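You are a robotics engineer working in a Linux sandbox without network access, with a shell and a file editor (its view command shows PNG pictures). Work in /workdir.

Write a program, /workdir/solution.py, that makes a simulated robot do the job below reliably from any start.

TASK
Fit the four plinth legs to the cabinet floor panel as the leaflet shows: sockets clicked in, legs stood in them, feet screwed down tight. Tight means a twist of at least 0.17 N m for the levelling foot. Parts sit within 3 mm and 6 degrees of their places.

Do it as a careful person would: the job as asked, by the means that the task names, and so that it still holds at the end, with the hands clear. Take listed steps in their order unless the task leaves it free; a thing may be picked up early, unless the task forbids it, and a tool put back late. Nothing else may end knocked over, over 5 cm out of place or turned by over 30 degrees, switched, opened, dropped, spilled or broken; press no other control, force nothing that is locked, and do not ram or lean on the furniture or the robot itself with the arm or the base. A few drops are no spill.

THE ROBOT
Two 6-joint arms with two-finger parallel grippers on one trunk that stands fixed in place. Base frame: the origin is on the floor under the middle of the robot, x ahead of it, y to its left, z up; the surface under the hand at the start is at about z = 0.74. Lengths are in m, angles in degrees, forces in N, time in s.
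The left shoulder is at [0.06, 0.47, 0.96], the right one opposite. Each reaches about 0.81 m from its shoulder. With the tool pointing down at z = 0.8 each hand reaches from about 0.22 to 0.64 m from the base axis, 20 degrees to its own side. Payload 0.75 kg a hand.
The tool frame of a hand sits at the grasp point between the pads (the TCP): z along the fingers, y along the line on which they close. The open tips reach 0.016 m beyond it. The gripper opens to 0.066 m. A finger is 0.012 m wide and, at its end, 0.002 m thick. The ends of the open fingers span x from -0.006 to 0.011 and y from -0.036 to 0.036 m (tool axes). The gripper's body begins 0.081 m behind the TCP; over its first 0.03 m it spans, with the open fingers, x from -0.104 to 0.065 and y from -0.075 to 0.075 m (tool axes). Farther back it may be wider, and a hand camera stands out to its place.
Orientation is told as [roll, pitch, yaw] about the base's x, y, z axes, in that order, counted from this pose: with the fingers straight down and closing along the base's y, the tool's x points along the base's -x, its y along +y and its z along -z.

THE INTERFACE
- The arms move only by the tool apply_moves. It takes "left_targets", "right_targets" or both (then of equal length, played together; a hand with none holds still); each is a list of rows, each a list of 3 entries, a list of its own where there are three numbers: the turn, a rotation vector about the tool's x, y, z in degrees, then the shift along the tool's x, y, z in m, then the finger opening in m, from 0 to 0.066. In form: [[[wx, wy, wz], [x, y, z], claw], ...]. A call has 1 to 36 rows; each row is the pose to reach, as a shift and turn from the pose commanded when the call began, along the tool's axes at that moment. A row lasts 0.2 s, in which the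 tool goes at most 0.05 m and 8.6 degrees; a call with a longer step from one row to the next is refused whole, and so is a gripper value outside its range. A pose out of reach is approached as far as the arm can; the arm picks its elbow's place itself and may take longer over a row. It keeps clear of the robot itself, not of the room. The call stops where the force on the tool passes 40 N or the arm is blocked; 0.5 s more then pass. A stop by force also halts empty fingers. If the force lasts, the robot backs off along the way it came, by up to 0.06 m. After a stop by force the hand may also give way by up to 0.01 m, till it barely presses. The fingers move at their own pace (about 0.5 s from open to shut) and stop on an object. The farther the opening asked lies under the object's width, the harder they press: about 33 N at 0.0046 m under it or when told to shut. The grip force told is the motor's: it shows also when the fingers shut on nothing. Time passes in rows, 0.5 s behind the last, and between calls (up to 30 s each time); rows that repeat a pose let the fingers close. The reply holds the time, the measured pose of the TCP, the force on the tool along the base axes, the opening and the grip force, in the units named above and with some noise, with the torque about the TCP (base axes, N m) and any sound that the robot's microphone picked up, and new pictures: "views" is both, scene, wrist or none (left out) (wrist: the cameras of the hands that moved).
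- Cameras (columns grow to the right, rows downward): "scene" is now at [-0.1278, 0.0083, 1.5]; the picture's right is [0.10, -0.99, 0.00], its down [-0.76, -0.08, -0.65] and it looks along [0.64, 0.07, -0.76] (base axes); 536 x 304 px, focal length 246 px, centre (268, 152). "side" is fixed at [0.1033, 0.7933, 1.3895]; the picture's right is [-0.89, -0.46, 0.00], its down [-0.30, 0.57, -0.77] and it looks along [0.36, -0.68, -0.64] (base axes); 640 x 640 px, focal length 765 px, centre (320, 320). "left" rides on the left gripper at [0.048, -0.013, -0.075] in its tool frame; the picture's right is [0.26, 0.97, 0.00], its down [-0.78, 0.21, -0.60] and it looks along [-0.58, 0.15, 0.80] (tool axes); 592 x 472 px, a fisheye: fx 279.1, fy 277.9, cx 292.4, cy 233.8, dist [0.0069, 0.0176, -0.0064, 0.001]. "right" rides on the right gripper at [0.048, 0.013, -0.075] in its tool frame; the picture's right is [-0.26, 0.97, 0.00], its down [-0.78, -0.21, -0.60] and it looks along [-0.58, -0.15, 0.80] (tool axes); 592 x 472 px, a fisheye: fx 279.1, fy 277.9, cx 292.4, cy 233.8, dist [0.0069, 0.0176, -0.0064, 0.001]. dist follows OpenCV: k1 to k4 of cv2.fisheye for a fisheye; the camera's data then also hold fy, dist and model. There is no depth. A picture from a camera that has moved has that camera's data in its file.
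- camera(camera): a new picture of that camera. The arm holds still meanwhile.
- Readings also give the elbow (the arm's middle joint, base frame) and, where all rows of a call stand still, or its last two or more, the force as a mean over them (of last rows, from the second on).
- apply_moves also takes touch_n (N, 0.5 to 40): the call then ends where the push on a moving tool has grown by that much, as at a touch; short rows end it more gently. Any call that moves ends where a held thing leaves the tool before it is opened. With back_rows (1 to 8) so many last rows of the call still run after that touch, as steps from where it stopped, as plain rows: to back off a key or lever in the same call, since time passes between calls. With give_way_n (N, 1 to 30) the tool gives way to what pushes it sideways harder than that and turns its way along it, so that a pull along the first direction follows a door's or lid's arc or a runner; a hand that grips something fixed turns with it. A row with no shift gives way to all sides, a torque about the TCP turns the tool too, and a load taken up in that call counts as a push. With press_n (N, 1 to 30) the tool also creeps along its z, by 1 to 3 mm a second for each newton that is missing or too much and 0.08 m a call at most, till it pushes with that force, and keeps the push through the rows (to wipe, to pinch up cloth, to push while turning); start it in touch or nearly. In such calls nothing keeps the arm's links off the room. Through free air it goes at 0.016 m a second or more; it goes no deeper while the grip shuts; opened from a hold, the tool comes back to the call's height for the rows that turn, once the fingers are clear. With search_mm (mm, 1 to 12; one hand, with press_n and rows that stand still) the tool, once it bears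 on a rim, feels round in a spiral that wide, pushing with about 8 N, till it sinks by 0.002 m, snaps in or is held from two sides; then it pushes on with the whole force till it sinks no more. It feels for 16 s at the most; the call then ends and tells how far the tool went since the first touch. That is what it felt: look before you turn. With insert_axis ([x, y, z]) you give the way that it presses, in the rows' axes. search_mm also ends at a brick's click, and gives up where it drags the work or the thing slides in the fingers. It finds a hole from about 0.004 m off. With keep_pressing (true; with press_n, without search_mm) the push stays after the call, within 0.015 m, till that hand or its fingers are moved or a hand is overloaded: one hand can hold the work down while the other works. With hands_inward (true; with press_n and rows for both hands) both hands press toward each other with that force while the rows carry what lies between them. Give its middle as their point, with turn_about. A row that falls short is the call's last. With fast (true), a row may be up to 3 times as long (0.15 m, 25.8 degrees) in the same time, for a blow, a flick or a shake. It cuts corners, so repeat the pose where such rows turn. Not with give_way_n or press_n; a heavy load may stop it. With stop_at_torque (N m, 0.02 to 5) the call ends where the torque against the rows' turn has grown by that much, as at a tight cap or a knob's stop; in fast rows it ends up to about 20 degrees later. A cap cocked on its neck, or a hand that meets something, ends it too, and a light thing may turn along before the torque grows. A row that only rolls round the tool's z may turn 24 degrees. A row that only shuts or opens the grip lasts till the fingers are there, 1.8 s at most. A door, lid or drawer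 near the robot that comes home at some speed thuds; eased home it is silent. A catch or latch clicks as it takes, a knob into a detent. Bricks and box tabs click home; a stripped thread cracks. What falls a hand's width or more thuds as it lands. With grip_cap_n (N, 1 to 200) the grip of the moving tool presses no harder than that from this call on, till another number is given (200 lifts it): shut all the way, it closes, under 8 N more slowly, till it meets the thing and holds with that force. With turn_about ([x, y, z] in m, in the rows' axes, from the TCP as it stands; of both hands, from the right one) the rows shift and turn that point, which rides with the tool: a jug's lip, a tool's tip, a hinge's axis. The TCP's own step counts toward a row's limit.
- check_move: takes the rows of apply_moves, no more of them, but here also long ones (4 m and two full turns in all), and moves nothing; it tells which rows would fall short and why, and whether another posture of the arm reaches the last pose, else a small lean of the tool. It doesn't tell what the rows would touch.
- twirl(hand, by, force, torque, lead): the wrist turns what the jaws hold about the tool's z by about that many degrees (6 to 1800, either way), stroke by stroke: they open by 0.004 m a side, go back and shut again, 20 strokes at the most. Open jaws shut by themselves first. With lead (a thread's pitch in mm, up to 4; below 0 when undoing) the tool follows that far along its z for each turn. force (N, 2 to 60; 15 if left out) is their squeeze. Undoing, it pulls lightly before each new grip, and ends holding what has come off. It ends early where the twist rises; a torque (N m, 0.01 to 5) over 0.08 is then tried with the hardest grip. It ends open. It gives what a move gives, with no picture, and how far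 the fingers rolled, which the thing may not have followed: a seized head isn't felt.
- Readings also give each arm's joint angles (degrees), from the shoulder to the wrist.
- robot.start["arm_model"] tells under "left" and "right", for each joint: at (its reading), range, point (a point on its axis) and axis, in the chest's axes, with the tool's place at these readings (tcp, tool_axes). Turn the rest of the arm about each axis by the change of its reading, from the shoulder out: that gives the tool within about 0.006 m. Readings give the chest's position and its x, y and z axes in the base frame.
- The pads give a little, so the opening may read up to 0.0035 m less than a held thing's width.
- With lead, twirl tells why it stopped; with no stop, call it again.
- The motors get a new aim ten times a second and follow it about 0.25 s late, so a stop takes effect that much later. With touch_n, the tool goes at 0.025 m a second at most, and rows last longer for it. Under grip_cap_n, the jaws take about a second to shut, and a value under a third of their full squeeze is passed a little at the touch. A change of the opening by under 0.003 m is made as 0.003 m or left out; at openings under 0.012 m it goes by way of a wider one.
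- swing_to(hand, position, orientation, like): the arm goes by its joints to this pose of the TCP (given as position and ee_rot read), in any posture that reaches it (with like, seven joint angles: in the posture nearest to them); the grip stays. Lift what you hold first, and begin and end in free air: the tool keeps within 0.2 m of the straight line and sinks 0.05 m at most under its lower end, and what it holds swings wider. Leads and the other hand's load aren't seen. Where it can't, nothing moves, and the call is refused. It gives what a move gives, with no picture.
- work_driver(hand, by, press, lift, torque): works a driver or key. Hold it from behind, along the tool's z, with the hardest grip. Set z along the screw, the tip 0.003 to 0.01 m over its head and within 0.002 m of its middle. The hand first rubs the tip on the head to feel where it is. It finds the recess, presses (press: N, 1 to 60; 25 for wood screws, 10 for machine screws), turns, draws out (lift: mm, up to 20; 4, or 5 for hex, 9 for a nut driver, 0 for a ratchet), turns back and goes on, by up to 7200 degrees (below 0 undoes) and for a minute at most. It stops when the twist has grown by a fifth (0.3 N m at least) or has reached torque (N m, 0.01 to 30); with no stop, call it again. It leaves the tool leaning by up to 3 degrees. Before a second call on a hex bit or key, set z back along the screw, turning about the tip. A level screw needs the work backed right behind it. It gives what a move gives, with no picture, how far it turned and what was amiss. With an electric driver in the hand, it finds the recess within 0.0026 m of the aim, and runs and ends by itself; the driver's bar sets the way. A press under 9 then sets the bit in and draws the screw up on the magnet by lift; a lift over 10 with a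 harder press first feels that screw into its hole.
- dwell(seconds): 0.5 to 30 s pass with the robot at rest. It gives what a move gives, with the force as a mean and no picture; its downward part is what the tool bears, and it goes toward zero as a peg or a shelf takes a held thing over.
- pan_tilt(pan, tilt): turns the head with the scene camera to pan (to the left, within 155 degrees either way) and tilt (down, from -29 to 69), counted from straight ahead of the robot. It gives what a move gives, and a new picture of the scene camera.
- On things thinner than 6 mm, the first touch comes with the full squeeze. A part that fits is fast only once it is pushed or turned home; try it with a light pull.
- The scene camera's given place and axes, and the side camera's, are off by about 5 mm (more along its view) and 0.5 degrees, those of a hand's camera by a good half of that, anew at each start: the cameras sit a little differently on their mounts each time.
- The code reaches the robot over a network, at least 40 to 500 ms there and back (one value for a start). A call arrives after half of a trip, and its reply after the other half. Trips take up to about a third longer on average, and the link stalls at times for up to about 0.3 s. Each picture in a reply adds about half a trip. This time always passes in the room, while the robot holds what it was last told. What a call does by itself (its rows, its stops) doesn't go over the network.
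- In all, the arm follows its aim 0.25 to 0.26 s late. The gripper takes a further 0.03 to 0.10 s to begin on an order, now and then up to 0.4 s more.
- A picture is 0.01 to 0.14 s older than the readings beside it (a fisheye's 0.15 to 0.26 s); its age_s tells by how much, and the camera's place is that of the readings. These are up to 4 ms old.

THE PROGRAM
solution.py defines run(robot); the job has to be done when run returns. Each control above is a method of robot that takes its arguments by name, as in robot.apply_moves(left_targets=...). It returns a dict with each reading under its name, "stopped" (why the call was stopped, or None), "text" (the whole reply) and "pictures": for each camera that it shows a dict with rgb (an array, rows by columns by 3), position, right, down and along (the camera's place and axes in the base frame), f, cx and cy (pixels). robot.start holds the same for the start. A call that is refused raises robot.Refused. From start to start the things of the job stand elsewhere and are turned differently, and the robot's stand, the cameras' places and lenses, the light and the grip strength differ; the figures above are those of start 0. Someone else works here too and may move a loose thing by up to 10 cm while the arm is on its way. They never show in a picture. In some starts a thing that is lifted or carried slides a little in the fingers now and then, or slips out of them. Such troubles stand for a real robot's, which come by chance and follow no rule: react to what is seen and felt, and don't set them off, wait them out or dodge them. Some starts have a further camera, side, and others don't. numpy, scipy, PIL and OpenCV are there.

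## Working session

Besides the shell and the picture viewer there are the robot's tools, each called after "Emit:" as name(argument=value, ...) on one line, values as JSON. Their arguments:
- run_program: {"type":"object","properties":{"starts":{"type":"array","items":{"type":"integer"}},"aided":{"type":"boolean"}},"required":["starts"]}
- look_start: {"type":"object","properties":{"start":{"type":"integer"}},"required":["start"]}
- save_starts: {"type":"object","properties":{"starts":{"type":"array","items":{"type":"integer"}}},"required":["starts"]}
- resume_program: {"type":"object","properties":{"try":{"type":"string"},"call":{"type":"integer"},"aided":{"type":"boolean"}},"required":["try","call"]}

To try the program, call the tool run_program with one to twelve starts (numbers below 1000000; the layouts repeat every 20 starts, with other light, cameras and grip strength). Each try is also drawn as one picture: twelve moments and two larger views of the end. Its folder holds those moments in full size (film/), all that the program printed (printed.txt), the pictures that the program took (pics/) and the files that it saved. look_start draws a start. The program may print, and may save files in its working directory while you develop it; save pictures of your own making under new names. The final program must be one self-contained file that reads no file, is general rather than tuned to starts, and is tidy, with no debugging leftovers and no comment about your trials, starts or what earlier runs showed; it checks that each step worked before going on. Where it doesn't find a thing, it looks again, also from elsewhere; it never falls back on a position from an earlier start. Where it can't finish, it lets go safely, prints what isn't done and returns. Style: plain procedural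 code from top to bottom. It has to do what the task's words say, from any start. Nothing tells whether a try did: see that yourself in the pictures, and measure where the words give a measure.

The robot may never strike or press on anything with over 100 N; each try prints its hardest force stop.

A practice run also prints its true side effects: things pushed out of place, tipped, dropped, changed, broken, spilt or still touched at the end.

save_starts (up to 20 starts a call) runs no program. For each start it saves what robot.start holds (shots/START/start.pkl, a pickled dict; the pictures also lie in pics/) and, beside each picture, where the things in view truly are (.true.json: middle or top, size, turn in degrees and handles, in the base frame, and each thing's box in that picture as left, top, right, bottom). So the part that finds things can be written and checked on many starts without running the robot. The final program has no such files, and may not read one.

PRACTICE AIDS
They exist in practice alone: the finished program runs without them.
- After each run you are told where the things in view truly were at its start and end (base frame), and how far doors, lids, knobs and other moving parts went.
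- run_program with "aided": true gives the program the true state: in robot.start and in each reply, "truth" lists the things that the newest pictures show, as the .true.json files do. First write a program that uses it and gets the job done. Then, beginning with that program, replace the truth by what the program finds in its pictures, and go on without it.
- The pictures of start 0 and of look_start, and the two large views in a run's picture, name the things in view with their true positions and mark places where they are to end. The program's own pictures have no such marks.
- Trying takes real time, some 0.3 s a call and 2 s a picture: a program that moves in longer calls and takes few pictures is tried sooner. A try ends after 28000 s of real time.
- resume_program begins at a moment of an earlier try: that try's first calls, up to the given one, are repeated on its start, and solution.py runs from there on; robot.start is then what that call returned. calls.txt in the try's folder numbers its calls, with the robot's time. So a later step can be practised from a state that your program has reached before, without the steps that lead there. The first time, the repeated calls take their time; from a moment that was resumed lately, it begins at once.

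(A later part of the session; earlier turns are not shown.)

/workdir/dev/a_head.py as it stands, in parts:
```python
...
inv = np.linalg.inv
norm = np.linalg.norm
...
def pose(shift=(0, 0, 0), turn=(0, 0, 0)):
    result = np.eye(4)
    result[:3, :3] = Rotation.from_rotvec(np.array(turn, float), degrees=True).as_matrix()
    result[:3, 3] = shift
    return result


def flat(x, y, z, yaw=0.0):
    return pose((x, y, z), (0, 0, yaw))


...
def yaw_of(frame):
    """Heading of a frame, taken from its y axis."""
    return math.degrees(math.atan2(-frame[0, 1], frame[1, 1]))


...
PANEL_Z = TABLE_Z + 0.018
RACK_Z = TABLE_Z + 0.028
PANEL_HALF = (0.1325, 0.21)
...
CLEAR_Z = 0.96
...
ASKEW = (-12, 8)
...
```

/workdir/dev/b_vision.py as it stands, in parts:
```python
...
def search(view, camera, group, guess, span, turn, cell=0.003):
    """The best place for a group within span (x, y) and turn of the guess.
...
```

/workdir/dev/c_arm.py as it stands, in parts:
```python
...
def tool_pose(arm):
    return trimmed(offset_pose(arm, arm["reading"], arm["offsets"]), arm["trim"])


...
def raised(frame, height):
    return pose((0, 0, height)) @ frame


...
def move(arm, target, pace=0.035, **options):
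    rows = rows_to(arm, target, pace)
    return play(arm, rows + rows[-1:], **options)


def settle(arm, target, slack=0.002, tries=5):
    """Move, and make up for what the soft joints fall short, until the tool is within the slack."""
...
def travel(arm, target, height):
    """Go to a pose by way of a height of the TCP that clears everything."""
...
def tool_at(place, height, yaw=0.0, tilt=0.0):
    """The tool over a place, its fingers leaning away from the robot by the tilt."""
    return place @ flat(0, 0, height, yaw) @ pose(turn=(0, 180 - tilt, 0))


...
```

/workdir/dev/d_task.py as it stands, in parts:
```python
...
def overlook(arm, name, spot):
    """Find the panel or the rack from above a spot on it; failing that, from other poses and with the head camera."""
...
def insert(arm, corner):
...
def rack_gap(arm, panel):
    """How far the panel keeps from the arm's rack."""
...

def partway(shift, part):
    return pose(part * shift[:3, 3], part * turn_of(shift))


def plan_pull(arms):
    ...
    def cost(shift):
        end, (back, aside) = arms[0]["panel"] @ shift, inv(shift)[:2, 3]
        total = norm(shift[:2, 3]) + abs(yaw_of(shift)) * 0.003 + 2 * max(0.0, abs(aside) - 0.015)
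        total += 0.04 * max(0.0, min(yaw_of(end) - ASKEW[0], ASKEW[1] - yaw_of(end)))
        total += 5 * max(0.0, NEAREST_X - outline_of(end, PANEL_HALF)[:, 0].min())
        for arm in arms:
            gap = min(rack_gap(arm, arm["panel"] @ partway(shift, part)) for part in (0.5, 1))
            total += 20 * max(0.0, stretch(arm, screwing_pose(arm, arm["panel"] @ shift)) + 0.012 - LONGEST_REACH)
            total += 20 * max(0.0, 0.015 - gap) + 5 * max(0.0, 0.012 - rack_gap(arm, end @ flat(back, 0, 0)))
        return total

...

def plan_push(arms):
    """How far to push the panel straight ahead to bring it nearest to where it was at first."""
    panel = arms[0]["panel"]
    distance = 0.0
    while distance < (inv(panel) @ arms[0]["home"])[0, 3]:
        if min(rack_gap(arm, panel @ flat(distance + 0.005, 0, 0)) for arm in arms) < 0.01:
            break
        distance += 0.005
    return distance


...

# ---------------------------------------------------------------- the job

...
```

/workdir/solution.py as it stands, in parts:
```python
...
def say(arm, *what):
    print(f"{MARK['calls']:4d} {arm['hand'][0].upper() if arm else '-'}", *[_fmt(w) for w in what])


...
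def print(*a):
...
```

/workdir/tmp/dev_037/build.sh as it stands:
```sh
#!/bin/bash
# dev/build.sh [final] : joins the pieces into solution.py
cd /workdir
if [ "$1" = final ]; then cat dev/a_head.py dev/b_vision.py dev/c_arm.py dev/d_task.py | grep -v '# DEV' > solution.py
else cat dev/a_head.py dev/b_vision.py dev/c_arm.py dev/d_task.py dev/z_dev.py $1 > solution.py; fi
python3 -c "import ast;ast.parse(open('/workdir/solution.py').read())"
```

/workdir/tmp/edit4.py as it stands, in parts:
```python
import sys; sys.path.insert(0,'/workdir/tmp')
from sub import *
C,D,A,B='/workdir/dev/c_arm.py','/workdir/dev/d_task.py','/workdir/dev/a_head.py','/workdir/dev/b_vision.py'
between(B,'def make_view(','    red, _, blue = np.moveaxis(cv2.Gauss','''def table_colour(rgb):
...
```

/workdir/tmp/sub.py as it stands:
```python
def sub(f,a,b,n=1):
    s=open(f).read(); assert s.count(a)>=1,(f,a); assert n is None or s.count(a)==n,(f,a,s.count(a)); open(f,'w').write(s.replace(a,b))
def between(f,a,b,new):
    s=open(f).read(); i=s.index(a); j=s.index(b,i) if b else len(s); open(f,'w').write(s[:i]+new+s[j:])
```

```bash
cd /workdir && cat > tmp/edit5.py <<'EOF'
import sys; sys.path.insert(0,'/workdir/tmp')
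from sub import *
C,D,A,B='/workdir/dev/c_arm.py','/workdir/dev/d_task.py','/workdir/dev/a_head.py','/workdir/dev/b_vision.py'
between(D,'def plan_push(arms):','# ---------------------------------------------------------------- the job','''def on_arc(distance, bend):
    """The shift after a push along an arc that bends by so many degrees a metre."""
    return flat(distance, distance * math.radians(bend * distance) / 2, 0, bend * distance)


def plan_push(arms):
    """The push, as distance and bend, that brings the panel nearest to where it was at first and leaves it askew."""
    panel = arms[0]["panel"]

    def cost(option):
        end = panel @ on_arc(*option)
        gap = min(rack_gap(arm, panel @ on_arc(option[0] * part, option[1])) for arm in arms for part in (0.5, 1))
        return norm((end - arms[0]["home"])[:2, 3]) + 3 * max(0.0, 0.008 - gap) + 0.003 * short_of_askew(end)

    return min(((distance, bend) for distance in np.arange(0, 0.22, 0.005) for bend in (0, -20, 20, -40, 40)), key=cost)


def push_panel_back(arms):
    """Undo the pull, with the open fingers of the first hand against the panel's near edge."""
    arm, other = arms
    pusher = tool_at(flat(-PANEL_HALF[0] - 0.006, 0, 0), 0.004)
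    overlook(arm, "panel", (-0.1, 0.05, 0))
    for _ in range(3):
        (distance, bend), before = plan_push(arms), arm["panel"]
        say(arm, "push back", distance * 1e3, bend, inv(arm["home"]) @ before)  # DEV
        if distance < 0.02:
            return
        start = before @ flat(-0.014, 0, 0) @ pusher
        travel(arm, raised(start, 0.04), CLEAR_Z)
        settle(arm, start, 0.002)
        if tool_pose(arm)[2, 3] < start[2, 3] + 0.005:
            for ahead in (*np.arange(0.015, distance, 0.015), distance, distance):
                arm["panel"] = before @ on_arc(ahead, bend)
                if move(arm, arm["panel"] @ pusher, 0.006)["stopped"]:
                    break
        move(arm, pose((-0.02, 0, 0.01)) @ tool_pose(arm))
        overlook(arm, "panel", (-0.1, 0.05, 0))
        other["panel"] = other["panel"] @ inv(before) @ arm["panel"]


''')
sub(D,'''        total += 0.04 * max(0.0, min(yaw_of(end) - ASKEW[0], ASKEW[1] - yaw_of(end)))
''','''        total += 0.04 * short_of_askew(end)
''')
sub(D,'''def partway(shift, part):''','''def short_of_askew(panel):
    return max(0.0, min(yaw_of(panel) - ASKEW[0], ASKEW[1] - yaw_of(panel)))


def partway(shift, part):''')
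EOF
python3 tmp/edit5.py && dev/build.sh && cat > tmp/t_push.py <<'EOF'
import sys,glob,re,numpy as np
sys.path.insert(0,'/workdir')
from solution import *
def P(l,z):
    m=re.search(r'<(\S+) (\S+) yaw (\S+)>',l); return flat(float(m[1])/1e3,float(m[2])/1e3,z,float(m[3]))
for d in sorted(glob.glob('runs/03[78]_*')):
    T=open(d+'/trace.txt').read().split('\n')
    k=[i for i,l in enumerate(T) if 'push back' in l]
    if not k: continue
    T=[l for l in T[:k[0]] if 'FAILED' not in l]; arms=[]
    for h in 'LR':
        arms.append(dict(rack=P([l for l in T if f' {h}  find rack' in l][-1],RACK_Z),panel=P([l for l in T if f' {h}  find panel' in l][-1],PANEL_Z),home=P([l for l in T if f' {h} cal [' in l][-1],PANEL_Z)))
    o=plan_push(arms); end=arms[0]['panel']@on_arc(*o)
    print(d[5:],'yaw %.1f'%yaw_of(arms[0]['panel']),'push',round(o[0]*1e3),o[1],'miss',((end-arms[0]['home'])[:2,3]*1e3).round(),'yaw %.1f'%yaw_of(end),'gaps',[round(rack_gap(a,end)*1e3) for a in arms])
EOF
python3 tmp/t_push.py; rm -f trace.txt
```

```text
037_start40 yaw -15.6 push 110 40 miss [ -2. -28.] yaw -11.2 gaps [67, -9]
037_start42 yaw -14.6 push 90 20 miss [ -3. -11.] yaw -12.8 gaps [34, 76]
037_start44 yaw -13.1 push 60 -40 miss [ 1. -0.] yaw -15.5 gaps [21, 29]
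037_start47 yaw -14.7 push 120 -40 miss [-0.  4.] yaw -19.5 gaps [80, 50]
037_start49 yaw -14.5 push 55 -40 miss [-1.  4.] yaw -16.7 gaps [21, 62]
037_start50 yaw -12.1 push 45 0 miss [-1. -1.] yaw -12.1 gaps [28, 61]
037_start51 yaw -12.9 push 105 0 miss [ -9. -36.] yaw -12.9 gaps [52, 26]
037_start53 yaw -13.9 push 120 40 miss [0. 2.] yaw -9.1 gaps [28, 12]
037_start55 yaw -14.1 push 80 20 miss [-2. -8.] yaw -12.5 gaps [58, 77]
037_start57 yaw -13.1 push 50 40 miss [-62. -14.] yaw -11.1 gaps [33, 8]
037_start59 yaw -14.5 push 60 -40 miss [ 3. 15.] yaw -16.9 gaps [49, 65]
038_start60 yaw -15.9 push 105 40 miss [ -6. -28.] yaw -11.7 gaps [67, -10]
038_start61 yaw -15.1 push 95 20 miss [ 1. -5.] yaw -13.2 gaps [53, 43]
038_start62 yaw -14.5 push 95 20 miss [-2. -9.] yaw -12.6 gaps [33, 75]
038_start64 yaw -13.2 push 60 -40 miss [0. 9.] yaw -15.6 gaps [13, 37]
038_start65 yaw -13.4 push 80 -20 miss [ 1. -1.] yaw -15.0 gaps [58, 45]
038_start67 yaw -15.2 push 125 -40 miss [3. 6.] yaw -20.2 gaps [77, 53]
038_start68 yaw -13.1 push 55 20 miss [-0. -4.] yaw -12.0 gaps [48, 46]
038_start69 yaw -14.2 push 55 -40 miss [0. 5.] yaw -16.4 gaps [22, 65]
038_start70 yaw -14.0 push 45 40 miss [ -2. -14.] yaw -12.2 gaps [40, 49]
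038_start71 yaw -13.9 push 105 20 miss [-12. -37.] yaw -11.8 gaps [52, 29]
```

```bash
cd /workdir && cat > tmp/edit6.py <<'EOF'
import sys; sys.path.insert(0,'/workdir/tmp')
from sub import *
C,D,A,B='/workdir/dev/c_arm.py','/workdir/dev/d_task.py','/workdir/dev/a_head.py','/workdir/dev/b_vision.py'
between(D,'''    panel = arms[0]["panel"]

    def cost(option):''','    return min(((distance, bend)','''    def cost(option):
        distance, bend = option
        end = arms[0]["panel"] @ on_arc(distance, bend)
        gap = min(rack_gap(arm, arm["panel"] @ on_arc(distance * part, bend)) for arm in arms for part in (0.5, 1))
        miss = norm((end - arms[0]["home"])[:2, 3])
        return miss + 2 * max(0.0, 0.008 - gap) + 0.005 * short_of_askew(end) + 0.0002 * abs(bend)

''')
EOF
python3 tmp/edit6.py && dev/build.sh && sed -i 's/\[round(rack_gap(a,end)\*1e3) for a in arms\]/[round(rack_gap(a,a["panel"]@on_arc(*o))*1e3) for a in arms]/' tmp/t_push.py && python3 tmp/t_push.py; rm -f trace.txt
```

```text
037_start40 yaw -15.6 push 100 40 miss [-12. -26.] yaw -11.6 gaps [67, 8]
037_start42 yaw -14.6 push 90 0 miss [ -3. -12.] yaw -14.6 gaps [32, 61]
037_start44 yaw -13.1 push 60 0 miss [1. 1.] yaw -13.1 gaps [25, 51]
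037_start47 yaw -14.7 push 120 0 miss [1. 9.] yaw -14.7 gaps [85, 40]
037_start49 yaw -14.5 push 55 0 miss [-1.  5.] yaw -14.5 gaps [24, 62]
037_start50 yaw -12.1 push 45 0 miss [-1. -1.] yaw -12.1 gaps [28, 48]
037_start51 yaw -12.9 push 100 0 miss [-14. -34.] yaw -12.9 gaps [50, 9]
037_start53 yaw -13.9 push 120 20 miss [-0.  0.] yaw -11.5 gaps [30, 12]
037_start55 yaw -14.1 push 80 0 miss [-2. -9.] yaw -14.1 gaps [57, 64]
037_start57 yaw -13.1 push 80 0 miss [-33. -22.] yaw -13.1 gaps [39, -1]
037_start59 yaw -14.5 push 60 0 miss [ 3. 16.] yaw -14.5 gaps [53, 56]
038_start60 yaw -15.9 push 105 40 miss [ -6. -28.] yaw -11.7 gaps [67, 6]
038_start61 yaw -15.1 push 95 0 miss [ 0. -7.] yaw -15.1 gaps [55, 40]
038_start62 yaw -14.5 push 95 0 miss [ -2. -10.] yaw -14.5 gaps [31, 60]
038_start64 yaw -13.2 push 60 0 miss [ 1. 10.] yaw -13.2 gaps [16, 60]
038_start65 yaw -13.4 push 80 0 miss [1. 0.] yaw -13.4 gaps [58, 57]
038_start67 yaw -15.2 push 125 0 miss [ 4. 11.] yaw -15.2 gaps [82, 42]
038_start68 yaw -13.1 push 55 0 miss [-0. -4.] yaw -13.1 gaps [49, 51]
038_start69 yaw -14.2 push 55 0 miss [1. 6.] yaw -14.2 gaps [25, 63]
038_start70 yaw -14.0 push 45 0 miss [ -2. -15.] yaw -14.0 gaps [38, 32]
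038_start71 yaw -13.9 push 100 0 miss [-17. -37.] yaw -13.9 gaps [50, 8]
```

Emit:
run_program(starts=[63,60,1067,1071,1007,1069,1090,1057,1004,1062,1039,1027], aided=true)

```text
start 63: the program ran to its end; ended at 1452 s after 814 calls; force stops 0; side effects: none; picture: runs/044_start63/film.png
truly, at the start (base frame, m): cabinet floor panel middle [0.463, 0.045, 0.749], turned -94.0 degrees; plinth leg middle [0.553, 0.471, 0.796], turned -78.0 degrees; plinth leg middle [0.59, -0.283, 0.796], turned -83.0 degrees; plinth leg middle [0.57, 0.39, 0.796], turned -78.0 degrees; plinth leg middle [0.6, -0.364, 0.796], turned -83.0 degrees; leg socket middle [0.386, 0.435, 0.776], turned -78.0 degrees; levelling foot middle [0.47, 0.453, 0.764], turned -78.0 degrees; leg socket middle [0.421, -0.303, 0.776], turned -83.0 degrees; levelling foot middle [0.505, -0.293, 0.764], turned -83.0 degrees; leg socket middle [0.403, 0.355, 0.776], turned -78.0 degrees; levelling foot middle [0.486, 0.373, 0.764], turned -78.0 degrees; leg socket middle [0.431, -0.384, 0.776], turned -83.0 degrees; levelling foot middle [0.515, -0.374, 0.764], turned -83.0 degrees; parts rack middle [0.478, 0.413, 0.754], turned -78.0 degrees; parts rack middle [0.51, -0.333, 0.754], turned -83.0 degrees
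truly, at the end (base frame, m): cabinet floor panel middle [0.458, 0.043, 0.749], turned -106.0 degrees; plinth leg middle [0.422, 0.214, 0.816], turned -106.0 degrees; plinth leg middle [0.493, -0.129, 0.816], turned -106.0 degrees; plinth leg middle [0.579, 0.169, 0.816], turned -46.0 degrees; plinth leg middle [0.336, -0.084, 0.816], turned -106.0 degrees; leg socket middle [0.579, 0.169, 0.767], turned -106.0 degrees; levelling foot middle [0.422, 0.214, 0.865], turned -75.0 degrees; leg socket middle [0.336, -0.084, 0.767], turned -106.0 degrees; levelling foot middle [0.493, -0.129, 0.865], turned -76.0 degrees; leg socket middle [0.422, 0.214, 0.767], turned -106.0 degrees; levelling foot middle [0.579, 0.169, 0.865], turned -76.0 degrees; leg socket middle [0.494, -0.129, 0.767], turned -106.0 degrees; levelling foot middle [0.336, -0.084, 0.865], turned -75.0 degrees; parts rack middle [0.473, 0.415, 0.754], turned -78.0 degrees; parts rack middle [0.503, -0.335, 0.754], turned -83.0 degrees
Done: four sockets are clicked in, four legs stand in them and four feet are tight.

start 60: the program ran to its end; ended at 1534 s after 847 calls; force stops 0; side effects: none; picture: runs/044_start60/film.png
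truly, at the start (base frame, m): cabinet floor panel middle [0.529, 0.057, 0.749], turned -81.0 degrees; plinth leg middle [0.558, 0.435, 0.796], turned -107.0 degrees; plinth leg middle [0.542, -0.249, 0.796], turned -77.0 degrees; plinth leg middle [0.534, 0.357, 0.796], turned -107.0 degrees; plinth leg middle [0.56, -0.329, 0.796], turned -77.0 degrees; leg socket middle [0.396, 0.485, 0.776], turned -107.0 degrees; levelling foot middle [0.477, 0.46, 0.764], turned -107.0 degrees; leg socket middle [0.376, -0.287, 0.776], turned -77.0 degrees; levelling foot middle [0.459, -0.268, 0.764], turned -77.0 degrees; leg socket middle [0.371, 0.407, 0.776], turned -107.0 degrees; levelling foot middle [0.452, 0.382, 0.764], turned -107.0 degrees; leg socket middle [0.394, -0.367, 0.776], turned -77.0 degrees; levelling foot middle [0.477, -0.348, 0.764], turned -77.0 degrees; parts rack middle [0.465, 0.421, 0.754], turned -107.0 degrees; parts rack middle [0.468, -0.308, 0.754], turned -77.0 degrees
truly, at the end (base frame, m): cabinet floor panel middle [0.522, 0.027, 0.749], turned -103.0 degrees; plinth leg middle [0.478, 0.196, 0.816], turned -103.0 degrees; plinth leg middle [0.566, -0.143, 0.816], turned -44.0 degrees; plinth leg middle [0.637, 0.159, 0.816], turned -103.0 degrees; plinth leg middle [0.407, -0.105, 0.816], turned -44.0 degrees; leg socket middle [0.638, 0.159, 0.767], turned -103.0 degrees; levelling foot middle [0.478, 0.196, 0.865], turned -103.0 degrees; leg socket middle [0.407, -0.105, 0.767], turned -104.0 degrees; levelling foot middle [0.566, -0.143, 0.865], turned -74.0 degrees; leg socket middle [0.478, 0.196, 0.767], turned -103.0 degrees; levelling foot middle [0.637, 0.159, 0.865], turned -102.0 degrees; leg socket middle [0.566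, -0.143, 0.767], turned -104.0 degrees; levelling foot middle [0.407, -0.105, 0.865], turned -74.0 degrees; parts rack middle [0.453, 0.424, 0.754], turned -107.0 degrees; parts rack middle [0.459, -0.31, 0.754], turned -78.0 degrees
Done: four sockets are clicked in, four legs stand in them and four feet are tight.

start 1067: the program ran to its end; ended at 604 s after 428 calls; force stops 0; side effects: none; picture: runs/044_start1067/film.png
truly, at the start (base frame, m): cabinet floor panel middle [0.53, 0.029, 0.749], turned -92.0 degrees; plinth leg middle [0.67, 0.441, 0.796], turned -104.0 degrees; plinth leg middle [0.568, -0.282, 0.796], turned -92.0 degrees; plinth leg middle [0.65, 0.361, 0.796], turned -104.0 degrees; plinth leg middle [0.565, -0.364, 0.796], turned -92.0 degrees; leg socket middle [0.504, 0.481, 0.776], turned -104.0 degrees; levelling foot middle [0.587, 0.461, 0.764], turned -104.0 degrees; leg socket middle [0.398, -0.276, 0.776], turned -92.0 degrees; levelling foot middle [0.483, -0.279, 0.764], turned -92.0 degrees; leg socket middle [0.485, 0.401, 0.776], turned -104.0 degrees; levelling foot middle [0.567, 0.381, 0.764], turned -104.0 degrees; leg socket middle [0.395, -0.358, 0.776], turned -92.0 degrees; levelling foot middle [0.48, -0.361, 0.764], turned -92.0 degrees; parts rack middle [0.577, 0.421, 0.754], turned -104.0 degrees; parts rack middle [0.482, -0.32, 0.754], turned -92.0 degrees
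truly, at the end (base frame, m): cabinet floor panel middle [0.413, 0.074, 0.749], turned -106.0 degrees; plinth leg middle [0.377, 0.245, 0.816], turned -106.0 degrees; plinth leg middle [0.448, -0.098, 0.816], turned -106.0 degrees; plinth leg middle [0.535, 0.2, 0.816], turned -106.0 degrees; plinth leg middle [0.291, -0.052, 0.816], turned -106.0 degrees; leg socket middle [0.535, 0.2, 0.767], turned -106.0 degrees; levelling foot middle [0.583, 0.461, 0.764], turned -104.0 degrees; leg socket middle [0.291, -0.052, 0.767], turned -105.0 degrees; levelling foot middle [0.48, -0.281, 0.764], turned -92.0 degrees; leg socket middle [0.377, 0.245, 0.767], turned -106.0 degrees; levelling foot middle [0.564, 0.382, 0.764], turned -104.0 degrees; leg socket middle [0.448, -0.098, 0.767], turned -106.0 degrees; levelling foot middle [0.478, -0.363, 0.764], turned -92.0 degrees; parts rack middle [0.478, -0.322, 0.754], turned -92.0 degrees; parts rack middle [0.573, 0.422, 0.754], turned -104.0 degrees
Stopped: the leg is not home. Not done: near right leg, far left foot, far right foot, near left foot, near right foot.

start 1071: the program ran to its end; ended at 1565 s after 816 calls; force stops 0; side effects: none; picture: runs/044_start1071/film.png
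truly, at the start (base frame, m): cabinet floor panel middle [0.526, 0.059, 0.749], turned -95.0 degrees; plinth leg middle [0.543, 0.439, 0.796], turned -86.0 degrees; plinth leg middle [0.608, -0.267, 0.796], turned -90.0 degrees; plinth leg middle [0.549, 0.357, 0.796], turned -86.0 degrees; plinth leg middle [0.609, -0.349, 0.796], turned -90.0 degrees; leg socket middle [0.374, 0.428, 0.776], turned -86.0 degrees; levelling foot middle [0.459, 0.434, 0.764], turned -86.0 degrees; leg socket middle [0.438, -0.268, 0.776], turned -90.0 degrees; levelling foot middle [0.523, -0.268, 0.764], turned -90.0 degrees; leg socket middle [0.379, 0.346, 0.776], turned -86.0 degrees; levelling foot middle [0.464, 0.352, 0.764], turned -86.0 degrees; leg socket middle [0.439, -0.35, 0.776], turned -90.0 degrees; levelling foot middle [0.524, -0.35, 0.764], turned -90.0 degrees; parts rack middle [0.461, 0.393, 0.754], turned -86.0 degrees; parts rack middle [0.524, -0.309, 0.754], turned -90.0 degrees
truly, at the end (base frame, m): cabinet floor panel middle [0.516, 0.016, 0.749], turned -104.0 degrees; plinth leg middle [0.473, 0.186, 0.816], turned -104.0 degrees; plinth leg middle [0.559, -0.154, 0.816], turned -104.0 degrees; plinth leg middle [0.632, 0.147, 0.816], turned -103.0 degrees; plinth leg middle [0.4, -0.115, 0.816], turned -103.0 degrees; leg socket middle [0.632, 0.147, 0.767], turned -103.0 degrees; levelling foot middle [0.473, 0.186, 0.865], turned -73.0 degrees; leg socket middle [0.4, -0.115, 0.767], turned -103.0 degrees; levelling foot middle [0.559, -0.154, 0.865], turned -103.0 degrees; leg socket middle [0.473, 0.186, 0.767], turned -104.0 degrees; levelling foot middle [0.632, 0.147, 0.865], turned -73.0 degrees; leg socket middle [0.559, -0.154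, 0.767], turned -104.0 degrees; levelling foot middle [0.4, -0.115, 0.865], turned -74.0 degrees; parts rack middle [0.453, 0.394, 0.754], turned -86.0 degrees; parts rack middle [0.516, -0.311, 0.754], turned -90.0 degrees
Done: four sockets are clicked in, four legs stand in them and four feet are tight.

start 1007: the program ran to its end; ended at 1570 s after 863 calls; force stops 0; side effects: none; picture: runs/044_start1007/film.png
truly, at the start (base frame, m): cabinet floor panel middle [0.53, 0.029, 0.749], turned -92.0 degrees; plinth leg middle [0.67, 0.441, 0.796], turned -104.0 degrees; plinth leg middle [0.568, -0.282, 0.796], turned -92.0 degrees; plinth leg middle [0.65, 0.361, 0.796], turned -104.0 degrees; plinth leg middle [0.565, -0.364, 0.796], turned -92.0 degrees; leg socket middle [0.504, 0.481, 0.776], turned -104.0 degrees; levelling foot middle [0.587, 0.461, 0.764], turned -104.0 degrees; leg socket middle [0.398, -0.276, 0.776], turned -92.0 degrees; levelling foot middle [0.483, -0.279, 0.764], turned -92.0 degrees; leg socket middle [0.485, 0.401, 0.776], turned -104.0 degrees; levelling foot middle [0.567, 0.381, 0.764], turned -104.0 degrees; leg socket middle [0.395, -0.358, 0.776], turned -92.0 degrees; levelling foot middle [0.48, -0.361, 0.764], turned -92.0 degrees; parts rack middle [0.482, -0.32, 0.754], turned -92.0 degrees
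truly, at the end (base frame, m): cabinet floor panel middle [0.533, 0.036, 0.749], turned -106.0 degrees; plinth leg middle [0.498, 0.207, 0.816], turned -106.0 degrees; plinth leg middle [0.568, -0.136, 0.816], turned -107.0 degrees; plinth leg middle [0.655, 0.162, 0.816], turned -106.0 degrees; plinth leg middle [0.411, -0.09, 0.816], turned -107.0 degrees; leg socket middle [0.655, 0.162, 0.767], turned -106.0 degrees; levelling foot middle [0.498, 0.207, 0.865], turned -106.0 degrees; leg socket middle [0.411, -0.09, 0.767], turned -106.0 degrees; levelling foot middle [0.568, -0.136, 0.865], turned -106.0 degrees; leg socket middle [0.498, 0.207, 0.767], turned -106.0 degrees; levelling foot middle [0.655, 0.162, 0.865], turned -106.0 degrees; leg socket middle [0.569, -0.136, 0.767], turned -107.0 degrees; levelling foot middle [0.411, -0.09, 0.865], turned -106.0 degrees; parts rack middle [0.474, -0.323, 0.754], turned -92.0 degrees; parts rack middle [0.568, 0.423, 0.754], turned -104.0 degrees
Done: four sockets are clicked in, four legs stand in them and four feet are tight.

start 1069: the program ran to its end; ended at 1498 s after 820 calls; force stops 0; side effects: none; picture: runs/044_start1069/film.png
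truly, at the start (base frame, m): cabinet floor panel middle [0.472, 0.041, 0.749], turned -89.0 degrees; plinth leg middle [0.609, 0.445, 0.796], turned -85.0 degrees; plinth leg middle [0.5, -0.29, 0.796], turned -94.0 degrees; plinth leg middle [0.617, 0.363, 0.796], turned -85.0 degrees; plinth leg middle [0.494, -0.372, 0.796], turned -94.0 degrees; leg socket middle [0.44, 0.43, 0.776], turned -85.0 degrees; levelling foot middle [0.525, 0.437, 0.764], turned -85.0 degrees; leg socket middle [0.33, -0.278, 0.776], turned -94.0 degrees; levelling foot middle [0.415, -0.284, 0.764], turned -94.0 degrees; leg socket middle [0.447, 0.348, 0.776], turned -85.0 degrees; levelling foot middle [0.532, 0.356, 0.764], turned -85.0 degrees; leg socket middle [0.325, -0.36, 0.776], turned -94.0 degrees; levelling foot middle [0.409, -0.366, 0.764], turned -94.0 degrees; parts rack middle [0.528, 0.397, 0.754], turned -85.0 degrees; parts rack middle [0.412, -0.325, 0.754], turned -94.0 degrees
truly, at the end (base frame, m): cabinet floor panel middle [0.471, 0.042, 0.749], turned -106.0 degrees; plinth leg middle [0.434, 0.213, 0.816], turned -106.0 degrees; plinth leg middle [0.508, -0.129, 0.816], turned -106.0 degrees; plinth leg middle [0.592, 0.169, 0.816], turned -105.0 degrees; plinth leg middle [0.35, -0.085, 0.816], turned -106.0 degrees; leg socket middle [0.592, 0.169, 0.767], turned -105.0 degrees; levelling foot middle [0.434, 0.213, 0.865], turned -76.0 degrees; leg socket middle [0.351, -0.085, 0.767], turned -106.0 degrees; levelling foot middle [0.508, -0.129, 0.865], turned -107.0 degrees; leg socket middle [0.434, 0.213, 0.767], turned -106.0 degrees; levelling foot middle [0.592, 0.169, 0.865], turned -76.0 degrees; leg socket middle [0.508, -0.129,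 0.767], turned -106.0 degrees; levelling foot middle [0.35, -0.085, 0.865], turned -105.0 degrees; parts rack middle [0.406, -0.328, 0.754], turned -93.0 degrees; parts rack middle [0.521, 0.399, 0.754], turned -86.0 degrees
Done: four sockets are clicked in, four legs stand in them and four feet are tight.

start 1090: the program ran to its end; ended at 996 s after 559 calls; force stops 0; side effects: none; picture: runs/044_start1090/film.png
truly, at the start (base frame, m): cabinet floor panel middle [0.467, 0.057, 0.749], turned -92.0 degrees; plinth leg middle [0.635, 0.458, 0.796], turned -80.0 degrees; plinth leg middle [0.499, -0.267, 0.796], turned -87.0 degrees; plinth leg middle [0.649, 0.377, 0.796], turned -80.0 degrees; plinth leg middle [0.503, -0.349, 0.796], turned -87.0 degrees; leg socket middle [0.468, 0.428, 0.776], turned -80.0 degrees; levelling foot middle [0.552, 0.443, 0.764], turned -80.0 degrees; leg socket middle [0.329, -0.277, 0.776], turned -87.0 degrees; levelling foot middle [0.414, -0.272, 0.764], turned -87.0 degrees; leg socket middle [0.482, 0.348, 0.776], turned -80.0 degrees; levelling foot middle [0.566, 0.362, 0.764], turned -80.0 degrees; leg socket middle [0.334, -0.359, 0.776], turned -87.0 degrees; levelling foot middle [0.418, -0.354, 0.764], turned -87.0 degrees; parts rack middle [0.559, 0.403, 0.754], turned -80.0 degrees; parts rack middle [0.416, -0.313, 0.754], turned -87.0 degrees
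truly, at the end (base frame, m): cabinet floor panel middle [0.419, 0.06, 0.749], turned -103.0 degrees; plinth leg middle [0.373, 0.229, 0.816], turned -103.0 degrees; plinth leg middle [0.464, -0.11, 0.816], turned -103.0 degrees; plinth leg middle [0.533, 0.193, 0.816], turned -103.0 degrees; plinth leg middle [0.304, -0.073, 0.816], turned -102.0 degrees; leg socket middle [0.533, 0.193, 0.767], turned -102.0 degrees; levelling foot middle [0.549, 0.444, 0.764], turned -80.0 degrees; leg socket middle [0.304, -0.073, 0.767], turned -102.0 degrees; levelling foot middle [0.411, -0.274, 0.764], turned -86.0 degrees; leg socket middle [0.373, 0.229, 0.767], turned -102.0 degrees; levelling foot middle [0.565, 0.363, 0.764], turned -93.0 degrees; leg socket middle [0.464, -0.11, 0.767], turned -103.0 degrees; levelling foot middle [0.416, -0.355, 0.764], turned -86.0 degrees; parts rack middle [0.413, -0.314, 0.754], turned -86.0 degrees; parts rack middle [0.556, 0.404, 0.754], turned -80.0 degrees
Stopped: the foot does not go in. Not done: far left foot, far right foot, near left foot, near right foot.

start 1057: the program ran to its end; ended at 1494 s after 844 calls; force stops 0; side effects: none; picture: runs/044_start1057/film.png
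truly, at the start (base frame, m): cabinet floor panel middle [0.532, 0.059, 0.749], turned -93.0 degrees; plinth leg middle [0.589, 0.442, 0.796], turned -86.0 degrees; plinth leg middle [0.589, -0.239, 0.796], turned -83.0 degrees; plinth leg middle [0.594, 0.36, 0.796], turned -86.0 degrees; plinth leg middle [0.598, -0.321, 0.796], turned -83.0 degrees; leg socket middle [0.42, 0.431, 0.776], turned -86.0 degrees; levelling foot middle [0.504, 0.436, 0.764], turned -86.0 degrees; leg socket middle [0.42, -0.259, 0.776], turned -83.0 degrees; levelling foot middle [0.504, -0.249, 0.764], turned -83.0 degrees; leg socket middle [0.425, 0.349, 0.776], turned -86.0 degrees; levelling foot middle [0.51, 0.354, 0.764], turned -86.0 degrees; leg socket middle [0.429, -0.34, 0.776], turned -83.0 degrees; levelling foot middle [0.514, -0.33, 0.764], turned -83.0 degrees; parts rack middle [0.507, 0.395, 0.754], turned -86.0 degrees
truly, at the end (base frame, m): cabinet floor panel middle [0.512, 0.038, 0.749], turned -102.0 degrees; plinth leg middle [0.465, 0.207, 0.816], turned -102.0 degrees; plinth leg middle [0.559, -0.131, 0.816], turned -103.0 degrees; plinth leg middle [0.625, 0.172, 0.816], turned -102.0 degrees; plinth leg middle [0.399, -0.095, 0.816], turned -102.0 degrees; leg socket middle [0.626, 0.172, 0.767], turned -102.0 degrees; levelling foot middle [0.465, 0.207, 0.865], turned -73.0 degrees; leg socket middle [0.399, -0.095, 0.767], turned -102.0 degrees; levelling foot middle [0.559, -0.131, 0.865], turned -73.0 degrees; leg socket middle [0.466, 0.207, 0.767], turned -102.0 degrees; levelling foot middle [0.625, 0.172, 0.865], turned -72.0 degrees; leg socket middle [0.559, -0.131, 0.767], turned -103.0 degrees; levelling foot middle [0.399, -0.095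, 0.865], turned -73.0 degrees; parts rack middle [0.497, 0.398, 0.754], turned -87.0 degrees; parts rack middle [0.497, -0.293, 0.754], turned -83.0 degrees
Done: four sockets are clicked in, four legs stand in them and four feet are tight.

start 1004: the program ran to its end; ended at 1769 s after 842 calls; force stops 0; side effects: none; picture: runs/044_start1004/film.png
truly, at the start (base frame, m): cabinet floor panel middle [0.481, 0.043, 0.749], turned -95.0 degrees; plinth leg middle [0.65, 0.417, 0.796], turned -90.0 degrees; plinth leg middle [0.564, -0.28, 0.796], turned -92.0 degrees; plinth leg middle [0.649, 0.335, 0.796], turned -90.0 degrees; plinth leg middle [0.562, -0.362, 0.796], turned -92.0 degrees; leg socket middle [0.48, 0.418, 0.776], turned -90.0 degrees; levelling foot middle [0.565, 0.417, 0.764], turned -90.0 degrees; leg socket middle [0.394, -0.275, 0.776], turned -92.0 degrees; levelling foot middle [0.479, -0.277, 0.764], turned -92.0 degrees; leg socket middle [0.479, 0.336, 0.776], turned -90.0 degrees; levelling foot middle [0.564, 0.335, 0.764], turned -90.0 degrees; leg socket middle [0.392, -0.357, 0.776], turned -92.0 degrees; levelling foot middle [0.477, -0.359, 0.764], turned -92.0 degrees; parts rack middle [0.564, 0.376, 0.754], turned -90.0 degrees; parts rack middle [0.478, -0.318, 0.754], turned -92.0 degrees
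truly, at the end (base frame, m): cabinet floor panel middle [0.483, 0.048, 0.749], turned -104.0 degrees; plinth leg middle [0.442, 0.219, 0.816], turned -104.0 degrees; plinth leg middle [0.523, -0.122, 0.816], turned -105.0 degrees; plinth leg middle [0.6, 0.178, 0.816], turned -104.0 degrees; plinth leg middle [0.365, -0.081, 0.816], turned -105.0 degrees; leg socket middle [0.601, 0.178, 0.767], turned -104.0 degrees; levelling foot middle [0.442, 0.219, 0.865], turned -104.0 degrees; leg socket middle [0.365, -0.081, 0.767], turned -105.0 degrees; levelling foot middle [0.523, -0.122, 0.865], turned -104.0 degrees; leg socket middle [0.442, 0.219, 0.767], turned -104.0 degrees; levelling foot middle [0.6, 0.178, 0.865], turned -105.0 degrees; leg socket middle [0.524, -0.122, 0.767], turned -105.0 degrees; levelling foot middle [0.365, -0.081, 0.865], turned -105.0 degrees; parts rack middle [0.471, -0.32, 0.754], turned -92.0 degrees; parts rack middle [0.555, 0.377, 0.754], turned -90.0 degrees
Done: four sockets are clicked in, four legs stand in them and four feet are tight.

start 1062: the program ran to its end; ended at 171 s after 129 calls; force stops 0; side effects: none; picture: runs/044_start1062/film.png
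truly, at the start (base frame, m): cabinet floor panel middle [0.506, 0.053, 0.749], turned -92.0 degrees; plinth leg middle [0.631, 0.46, 0.796], turned -82.0 degrees; plinth leg middle [0.564, -0.33, 0.796], turned -115.0 degrees; plinth leg middle [0.643, 0.379, 0.796], turned -82.0 degrees; plinth leg middle [0.53, -0.404, 0.796], turned -115.0 degrees; leg socket middle [0.463, 0.436, 0.776], turned -82.0 degrees; levelling foot middle [0.547, 0.448, 0.764], turned -82.0 degrees; leg socket middle [0.41, -0.259, 0.776], turned -115.0 degrees; levelling foot middle [0.487, -0.294, 0.764], turned -115.0 degrees; leg socket middle [0.475, 0.354, 0.776], turned -82.0 degrees; levelling foot middle [0.559, 0.367, 0.764], turned -82.0 degrees; leg socket middle [0.375, -0.333, 0.776], turned -115.0 degrees; levelling foot middle [0.453, -0.369, 0.764], turned -115.0 degrees; parts rack middle [0.553, 0.407, 0.754], turned -82.0 degrees; parts rack middle [0.47, -0.332, 0.754], turned -115.0 degrees
truly, at the end (base frame, m): cabinet floor panel middle [0.506, 0.053, 0.749], turned -92.0 degrees; plinth leg middle [0.633, 0.464, 0.796], turned -84.0 degrees; plinth leg middle [0.564, -0.33, 0.796], turned -115.0 degrees; plinth leg middle [0.642, 0.382, 0.796], turned -84.0 degrees; plinth leg middle [0.53, -0.404, 0.796], turned -115.0 degrees; leg socket middle [0.464, 0.448, 0.776], turned -83.0 degrees; levelling foot middle [0.548, 0.454, 0.764], turned -84.0 degrees; leg socket middle [0.41, -0.259, 0.776], turned -115.0 degrees; levelling foot middle [0.487, -0.294, 0.764], turned -115.0 degrees; leg socket middle [0.472, 0.368, 0.776], turned -83.0 degrees; levelling foot middle [0.557, 0.373, 0.764], turned -84.0 degrees; leg socket middle [0.375, -0.333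, 0.776], turned -115.0 degrees; levelling foot middle [0.453, -0.369, 0.764], turned -115.0 degrees; parts rack middle [0.47, -0.332, 0.754], turned -115.0 degrees; parts rack middle [0.553, 0.415, 0.754], turned -85.0 degrees
Stopped: no socket could be taken from the rack. Not done: near left socket, near right socket, far left socket, far right socket, far left leg, far right leg, near left leg, near right leg, far left foot, far right foot, near left foot, near right foot.

start 1039: the program ran to its end; ended at 1571 s after 856 calls; force stops 0; side effects: none; picture: runs/044_start1039/film.png
truly, at the start (base frame, m): cabinet floor panel middle [0.478, 0.042, 0.749], turned -92.0 degrees; plinth leg middle [0.52, 0.45, 0.796], turned -103.0 degrees; plinth leg middle [0.653, -0.305, 0.796], turned -103.0 degrees; plinth leg middle [0.503, 0.37, 0.796], turned -103.0 degrees; plinth leg middle [0.634, -0.384, 0.796], turned -103.0 degrees; leg socket middle [0.354, 0.487, 0.776], turned -103.0 degrees; levelling foot middle [0.437, 0.469, 0.764], turned -103.0 degrees; leg socket middle [0.488, -0.266, 0.776], turned -103.0 degrees; levelling foot middle [0.57, -0.285, 0.764], turned -103.0 degrees; leg socket middle [0.337, 0.407, 0.776], turned -103.0 degrees; levelling foot middle [0.42, 0.389, 0.764], turned -103.0 degrees; leg socket middle [0.469, -0.345, 0.776], turned -103.0 degrees; levelling foot middle [0.552, -0.365, 0.764], turned -103.0 degrees; parts rack middle [0.428, 0.429, 0.754], turned -103.0 degrees; parts rack middle [0.561, -0.325, 0.754], turned -103.0 degrees
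truly, at the end (base frame, m): cabinet floor panel middle [0.48, 0.046, 0.749], turned -105.0 degrees; plinth leg middle [0.442, 0.217, 0.816], turned -105.0 degrees; plinth leg middle [0.517, -0.126, 0.816], turned -106.0 degrees; plinth leg middle [0.6, 0.173, 0.816], turned -105.0 degrees; plinth leg middle [0.359, -0.081, 0.816], turned -106.0 degrees; leg socket middle [0.6, 0.173, 0.767], turned -105.0 degrees; levelling foot middle [0.442, 0.217, 0.865], turned -105.0 degrees; leg socket middle [0.359, -0.082, 0.767], turned -105.0 degrees; levelling foot middle [0.517, -0.126, 0.865], turned -106.0 degrees; leg socket middle [0.442, 0.217, 0.767], turned -105.0 degrees; levelling foot middle [0.6, 0.173, 0.865], turned -105.0 degrees; leg socket middle [0.517, -0.126, 0.767], turned -106.0 degrees; levelling foot middle [0.359, -0.081, 0.865], turned -106.0 degrees; parts rack middle [0.421, 0.43, 0.754], turned -102.0 degrees; parts rack middle [0.55, -0.329, 0.754], turned -102.0 degrees
Done: four sockets are clicked in, four legs stand in them and four feet are tight.

start 1027: the program ran to its end; ended at 1633 s after 865 calls; force stops 2, the hardest at 69 N; side effects: none; picture: runs/044_start1027/film.png
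truly, at the start (base frame, m): cabinet floor panel middle [0.53, 0.029, 0.749], turned -92.0 degrees; plinth leg middle [0.67, 0.441, 0.796], turned -104.0 degrees; plinth leg middle [0.568, -0.282, 0.796], turned -92.0 degrees; plinth leg middle [0.65, 0.361, 0.796], turned -104.0 degrees; plinth leg middle [0.565, -0.364, 0.796], turned -92.0 degrees; leg socket middle [0.504, 0.481, 0.776], turned -104.0 degrees; levelling foot middle [0.587, 0.461, 0.764], turned -104.0 degrees; leg socket middle [0.398, -0.276, 0.776], turned -92.0 degrees; levelling foot middle [0.483, -0.279, 0.764], turned -92.0 degrees; leg socket middle [0.485, 0.401, 0.776], turned -104.0 degrees; levelling foot middle [0.567, 0.381, 0.764], turned -104.0 degrees; leg socket middle [0.395, -0.358, 0.776], turned -92.0 degrees; levelling foot middle [0.48, -0.361, 0.764], turned -92.0 degrees; parts rack middle [0.577, 0.421, 0.754], turned -104.0 degrees; parts rack middle [0.482, -0.32, 0.754], turned -92.0 degrees
truly, at the end (base frame, m): cabinet floor panel middle [0.515, 0.005, 0.749], turned -108.0 degrees; plinth leg middle [0.486, 0.178, 0.816], turned -108.0 degrees; plinth leg middle [0.544, -0.168, 0.816], turned -108.0 degrees; plinth leg middle [0.642, 0.126, 0.816], turned -108.0 degrees; plinth leg middle [0.388, -0.116, 0.816], turned -108.0 degrees; leg socket middle [0.642, 0.126, 0.767], turned -108.0 degrees; levelling foot middle [0.486, 0.178, 0.865], turned -108.0 degrees; leg socket middle [0.389, -0.116, 0.767], turned -108.0 degrees; levelling foot middle [0.544, -0.168, 0.865], turned -108.0 degrees; leg socket middle [0.487, 0.178, 0.767], turned -108.0 degrees; levelling foot middle [0.642, 0.126, 0.865], turned -108.0 degrees; leg socket middle [0.544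, -0.168, 0.767], turned -108.0 degrees; levelling foot middle [0.388, -0.116, 0.865], turned -108.0 degrees; parts rack middle [0.471, -0.323, 0.754], turned -91.0 degrees; parts rack middle [0.569, 0.423, 0.754], turned -104.0 degrees
Done: four sockets are clicked in, four legs stand in them and four feet are tight.
```

```bash
cd /workdir; python3 dev/ev.py 044 | grep -v "moved panel\|held leg" | cut -c1-190 | awk '/^==/{n=0} n++<14'
```

```text
== 044_start60 ['Done: four sockets are clicked in, four legs stand in them and four feet are tight.']
== 044_start63 ['Done: four sockets are clicked in, four legs stand in them and four feet are tight.']
== 044_start1004 ['Done: four sockets are clicked in, four legs stand in them and four feet are tight.']
== 044_start1007 ['Done: four sockets are clicked in, four legs stand in them and four feet are tight.']
 557 R  find panel <409.2 65.2 yaw -17.3> 41 0.44 2 trim [-1.0 -0.0 -1.1] FAILED
== 044_start1027 ['Done: four sockets are clicked in, four legs stand in them and four feet are tight.']
  80 L    move 10 [0.0 0.0 0.0] [5, [-0.005, -0.002, 1.0]] -> [460.0 187.2 781.7] [-1.2 -0.4 -0.2] F [3.0 -3.6 -4.0] g 36.00 stopped in row 9 (left hand): the force on the tool passed its li
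 268 L  part leg <1.4 2.9 0.0 yaw -1.9> 73 0.65 FAILED
 845 L    move 4 [-15.8 3.8 2.9]  -> [359.3 72.2 765.3] [0.0 0.1 -16.6] F [-1.0 0.8 2.8] g 64.20 stopped in row 4 (left hand): the force on the tool passed its limit at 41 N (the readings ar
== 044_start1039 ['Done: four sockets are clicked in, four legs stand in them and four feet are tight.']
== 044_start1057 ['Done: four sockets are clicked in, four legs stand in them and four feet are tight.']
 232 R  held socket [-3.4 0.4 -0.9] [0.4 -0.1 -3.5] 39 1.00 1 36.30 
== 044_start1062 ['Stopped: no socket could be taken from the rack. Not done: near left socket, near right socket, far left socket, far right socket, far left leg, far right leg, near left l
== 044_start1067 ['Stopped: the leg is not home. Not done: near right leg, far left foot, far right foot, near left foot, near right foot.']
 111 R    move 10 [0.0 0.0 0.0] [10, [-0.003, 0.003, 1.0], 4] -> [448.6 -129.2 781.5] [0.4 -0.1 -1.1] F [-0.6 1.5 8.5] g 35.80 the right tool went since the first touch: [-0.0001, 0.0001, 0.
 418 R  find panel <417.9 66.4 yaw -17.0> 286 0.64 2 trim [-0.1 0.2 0.0] FAILED
 423 R  seated leg <0.1 0.0 -2.9 yaw -0.1 lean 0.9> 23 0.21 FAILED
== 044_start1069 ['Done: four sockets are clicked in, four legs stand in them and four feet are tight.']
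== 044_start1071 ['Done: four sockets are clicked in, four legs stand in them and four feet are tight.']
== 044_start1090 ['Stopped: the foot does not go in. Not done: far left foot, far right foot, near left foot, near right foot.']
 358 L  find rack <560.2 418.7 yaw 10.0> 103 0.70 2 trim [-0.2 -0.1 5.1] FAILED
 465 L    move 10 [0.0 0.0 0.0] [10, [-0.006, -0.006, 1.0], 4] -> [546.5 192.7 906.7] [-0.5 -1.3 3.4] F [0.5 0.9 10.3] g 49.90 the left tool went since the first touch: [0.0001, -0.0005, -0.
 484 L    move 10 [0.0 0.0 0.0] [10, [0.006, -0.012, 1.0], 4] -> [544.9 190.0 906.0] [-0.6 -2.7 3.6] F [4.6 -1.4 10.1] g 49.90 the left tool went since the first touch: [-0.0013, 0.0005, -0.
 505 L    move 10 [0.0 0.0 0.0] [10, [0.023, -0.009, 1.0], 4] -> [546.6 191.3 905.5] [-0.1 -2.4 3.7] F [-1.3 0.7 8.2] g 49.90 the left tool went since the first touch: [-0.0003, 0.0014, -0.0
 527 L    move 10 [0.0 0.0 0.0] [10, [0.023, -0.012, 1.0], 4] -> [544.5 185.5 905.0] [0.3 -2.2 5.0] F [4.4 -3.2 9.5] g 49.90 the left tool went since the first touch: [-0.0011, -0.0014, -0.0
 543 L    move 10 [0.0 0.0 0.0] [10, [0.01, -0.017, 1.0], 4] -> [542.5 186.7 905.3] [-0.2 -2.9 4.5] F [1.6 -0.6 10.2] g 49.90 the left tool went since the first touch: [-0.0012, -0.0002, -0.
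 551 L    move 3 [-3.6 -0.7 47.9] [15] -> [570.0 377.1 804.5] [0.4 -0.5 -4.4] F [-0.3 0.3 3.2] g 49.90 stopped in row 3 (left hand): the force on the tool changed by as much as was asked
```

```bash
cd /workdir && grep " L " runs/044_start1062/trace.txt | head -34 | cut -c1-170; echo; awk '$1>=400' runs/044_start1067/trace.txt | tail -9 | cut -c1-170
```

```text
   3 L survey rack <560.0 404.0 yaw 7.5> 0.66
   4 L survey panel <508.0 48.0 yaw -0.0> 0.59
   8 L mount [5.4 -3.6 -2.2] [-0.0 0.0 0.1] 0.64
  12 L survey panel <508.0 48.0 yaw -0.0> 0.59
  15 L mount [5.3 -3.7 -2.2] [0.0 0.1 0.0] 0.65
  18 L survey panel <508.0 48.0 yaw -0.0> 0.59
  21 L mount [5.9 -2.6 -1.0] [0.0 -0.3 0.8] 0.74
  21 L cal 0.85
  21 L cal [0.0 -0.2 0.0 -0.3 -4.6 -1.3 0.1] <517.2 65.9 yaw -1.9> 0.25
  24 L cal 0.91
  24 L cal [-0.0 -0.2 -0.0 -0.2 -4.5 -1.3 -0.9] <515.5 63.9 yaw -2.7> 0.63
  26 L cal 0.91
  26 L cal [0.0 -0.3 0.0 -0.0 -4.5 -1.4 0.8] <519.5 67.4 yaw -1.0> 0.98
  28 L cal 0.88
  28 L cal [0.0 -0.3 0.0 -0.0 -4.6 -1.3 1.1] <519.7 68.2 yaw -0.8> 0.78
  31 L cal 0.90
  31 L cal [0.0 -0.3 -0.0 0.0 -4.9 -1.3 1.5] <520.2 70.2 yaw -0.6> 1.79
  59 L  search rack <557.0 428.0 yaw 10.3> 0.89 1.00
  59 L  find rack <559.8 427.1 yaw 9.9> 481 0.99 1 trim [-0.1 -0.2 3.7] 
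  62 L  find rack <560.1 426.7 yaw 9.9> 445 1.00 1 trim [-0.1 -0.2 3.3] 
  62 L  part socket <1.4 0.7 0.0 yaw -0.3> 63 0.98 
  64 L  part socket <0.6 -0.3 0.0 yaw 0.4> 63 0.95 
  64 L take socket -1 (-1, 1) [0.0 -0.0 0.0]
  70 L  grasped [-0.6 0.3 -0.4] [0.0 -0.1 0.2] 54.50
  77 L  search rack <563.1 429.7 yaw 9.9> 0.89 1.00
  77 L  find rack <557.0 427.1 yaw 9.6> 460 0.95 1 trim [-0.3 0.3 5.3] 
  80 L  find rack <558.2 427.3 yaw 9.4> 402 0.90 2 trim [-0.2 0.2 4.8] 
  80 L  part socket <2.7 2.1 0.0 yaw 0.5> 62 0.97 
  82 L  part socket <0.9 -0.2 0.0 yaw 0.1> 63 0.95 
  82 L take socket -1 (-1, 1) [0.0 -0.0 0.0]
  85 L  grasped [0.8 1.8 1.2] [0.0 -0.4 -0.2] 54.50
  92 L  search rack <561.2 430.3 yaw 9.4> 0.90 1.00
  92 L  find rack <559.4 431.6 yaw 8.8> 455 0.94 1 trim [0.2 -0.1 4.2] 
  95 L  find rack <560.1 431.0 yaw 8.7> 388 0.87 2 trim [0.4 -0.3 2.7] 

 412 R    move 10 [0.0 0.0 0.0] [10, [0.343, 0.003, 0.939]] -> [297.9 -55.7 848.6] [-0.5 -20.4 1.0] F [-1.3 -2.2 7.0] g 32.40 
 413 R    move 5 [0.0 0.0 0.0] [6, [0.343, 0.003, 0.939]] -> [297.9 -55.8 848.7] [-0.5 -20.3 0.9] F [0.8 -1.7 6.1] g 32.40 
 418 R  find panel <417.9 66.4 yaw -17.0> 286 0.64 2 trim [-0.1 0.2 0.0] FAILED
 422 R  find panel <417.7 66.2 yaw -17.0> 399 0.81 2 trim [-0.1 0.1 -2.7] 
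 423 R  find panel <417.8 66.1 yaw -17.0> 414 0.84 2 trim [-0.1 0.1 -2.4] 
 423 R  seated leg <0.1 0.0 -2.9 yaw -0.1 lean 0.9> 23 0.21 FAILED
 423 -    truth plinth leg [0.291, -0.052, 0.816] -106.00 0 [0.763, 0.868]
Stopped: the leg is not home. Not done: near right leg, far left foot, far right foot, near left foot, near right foot.
 423 - STOPPED
```

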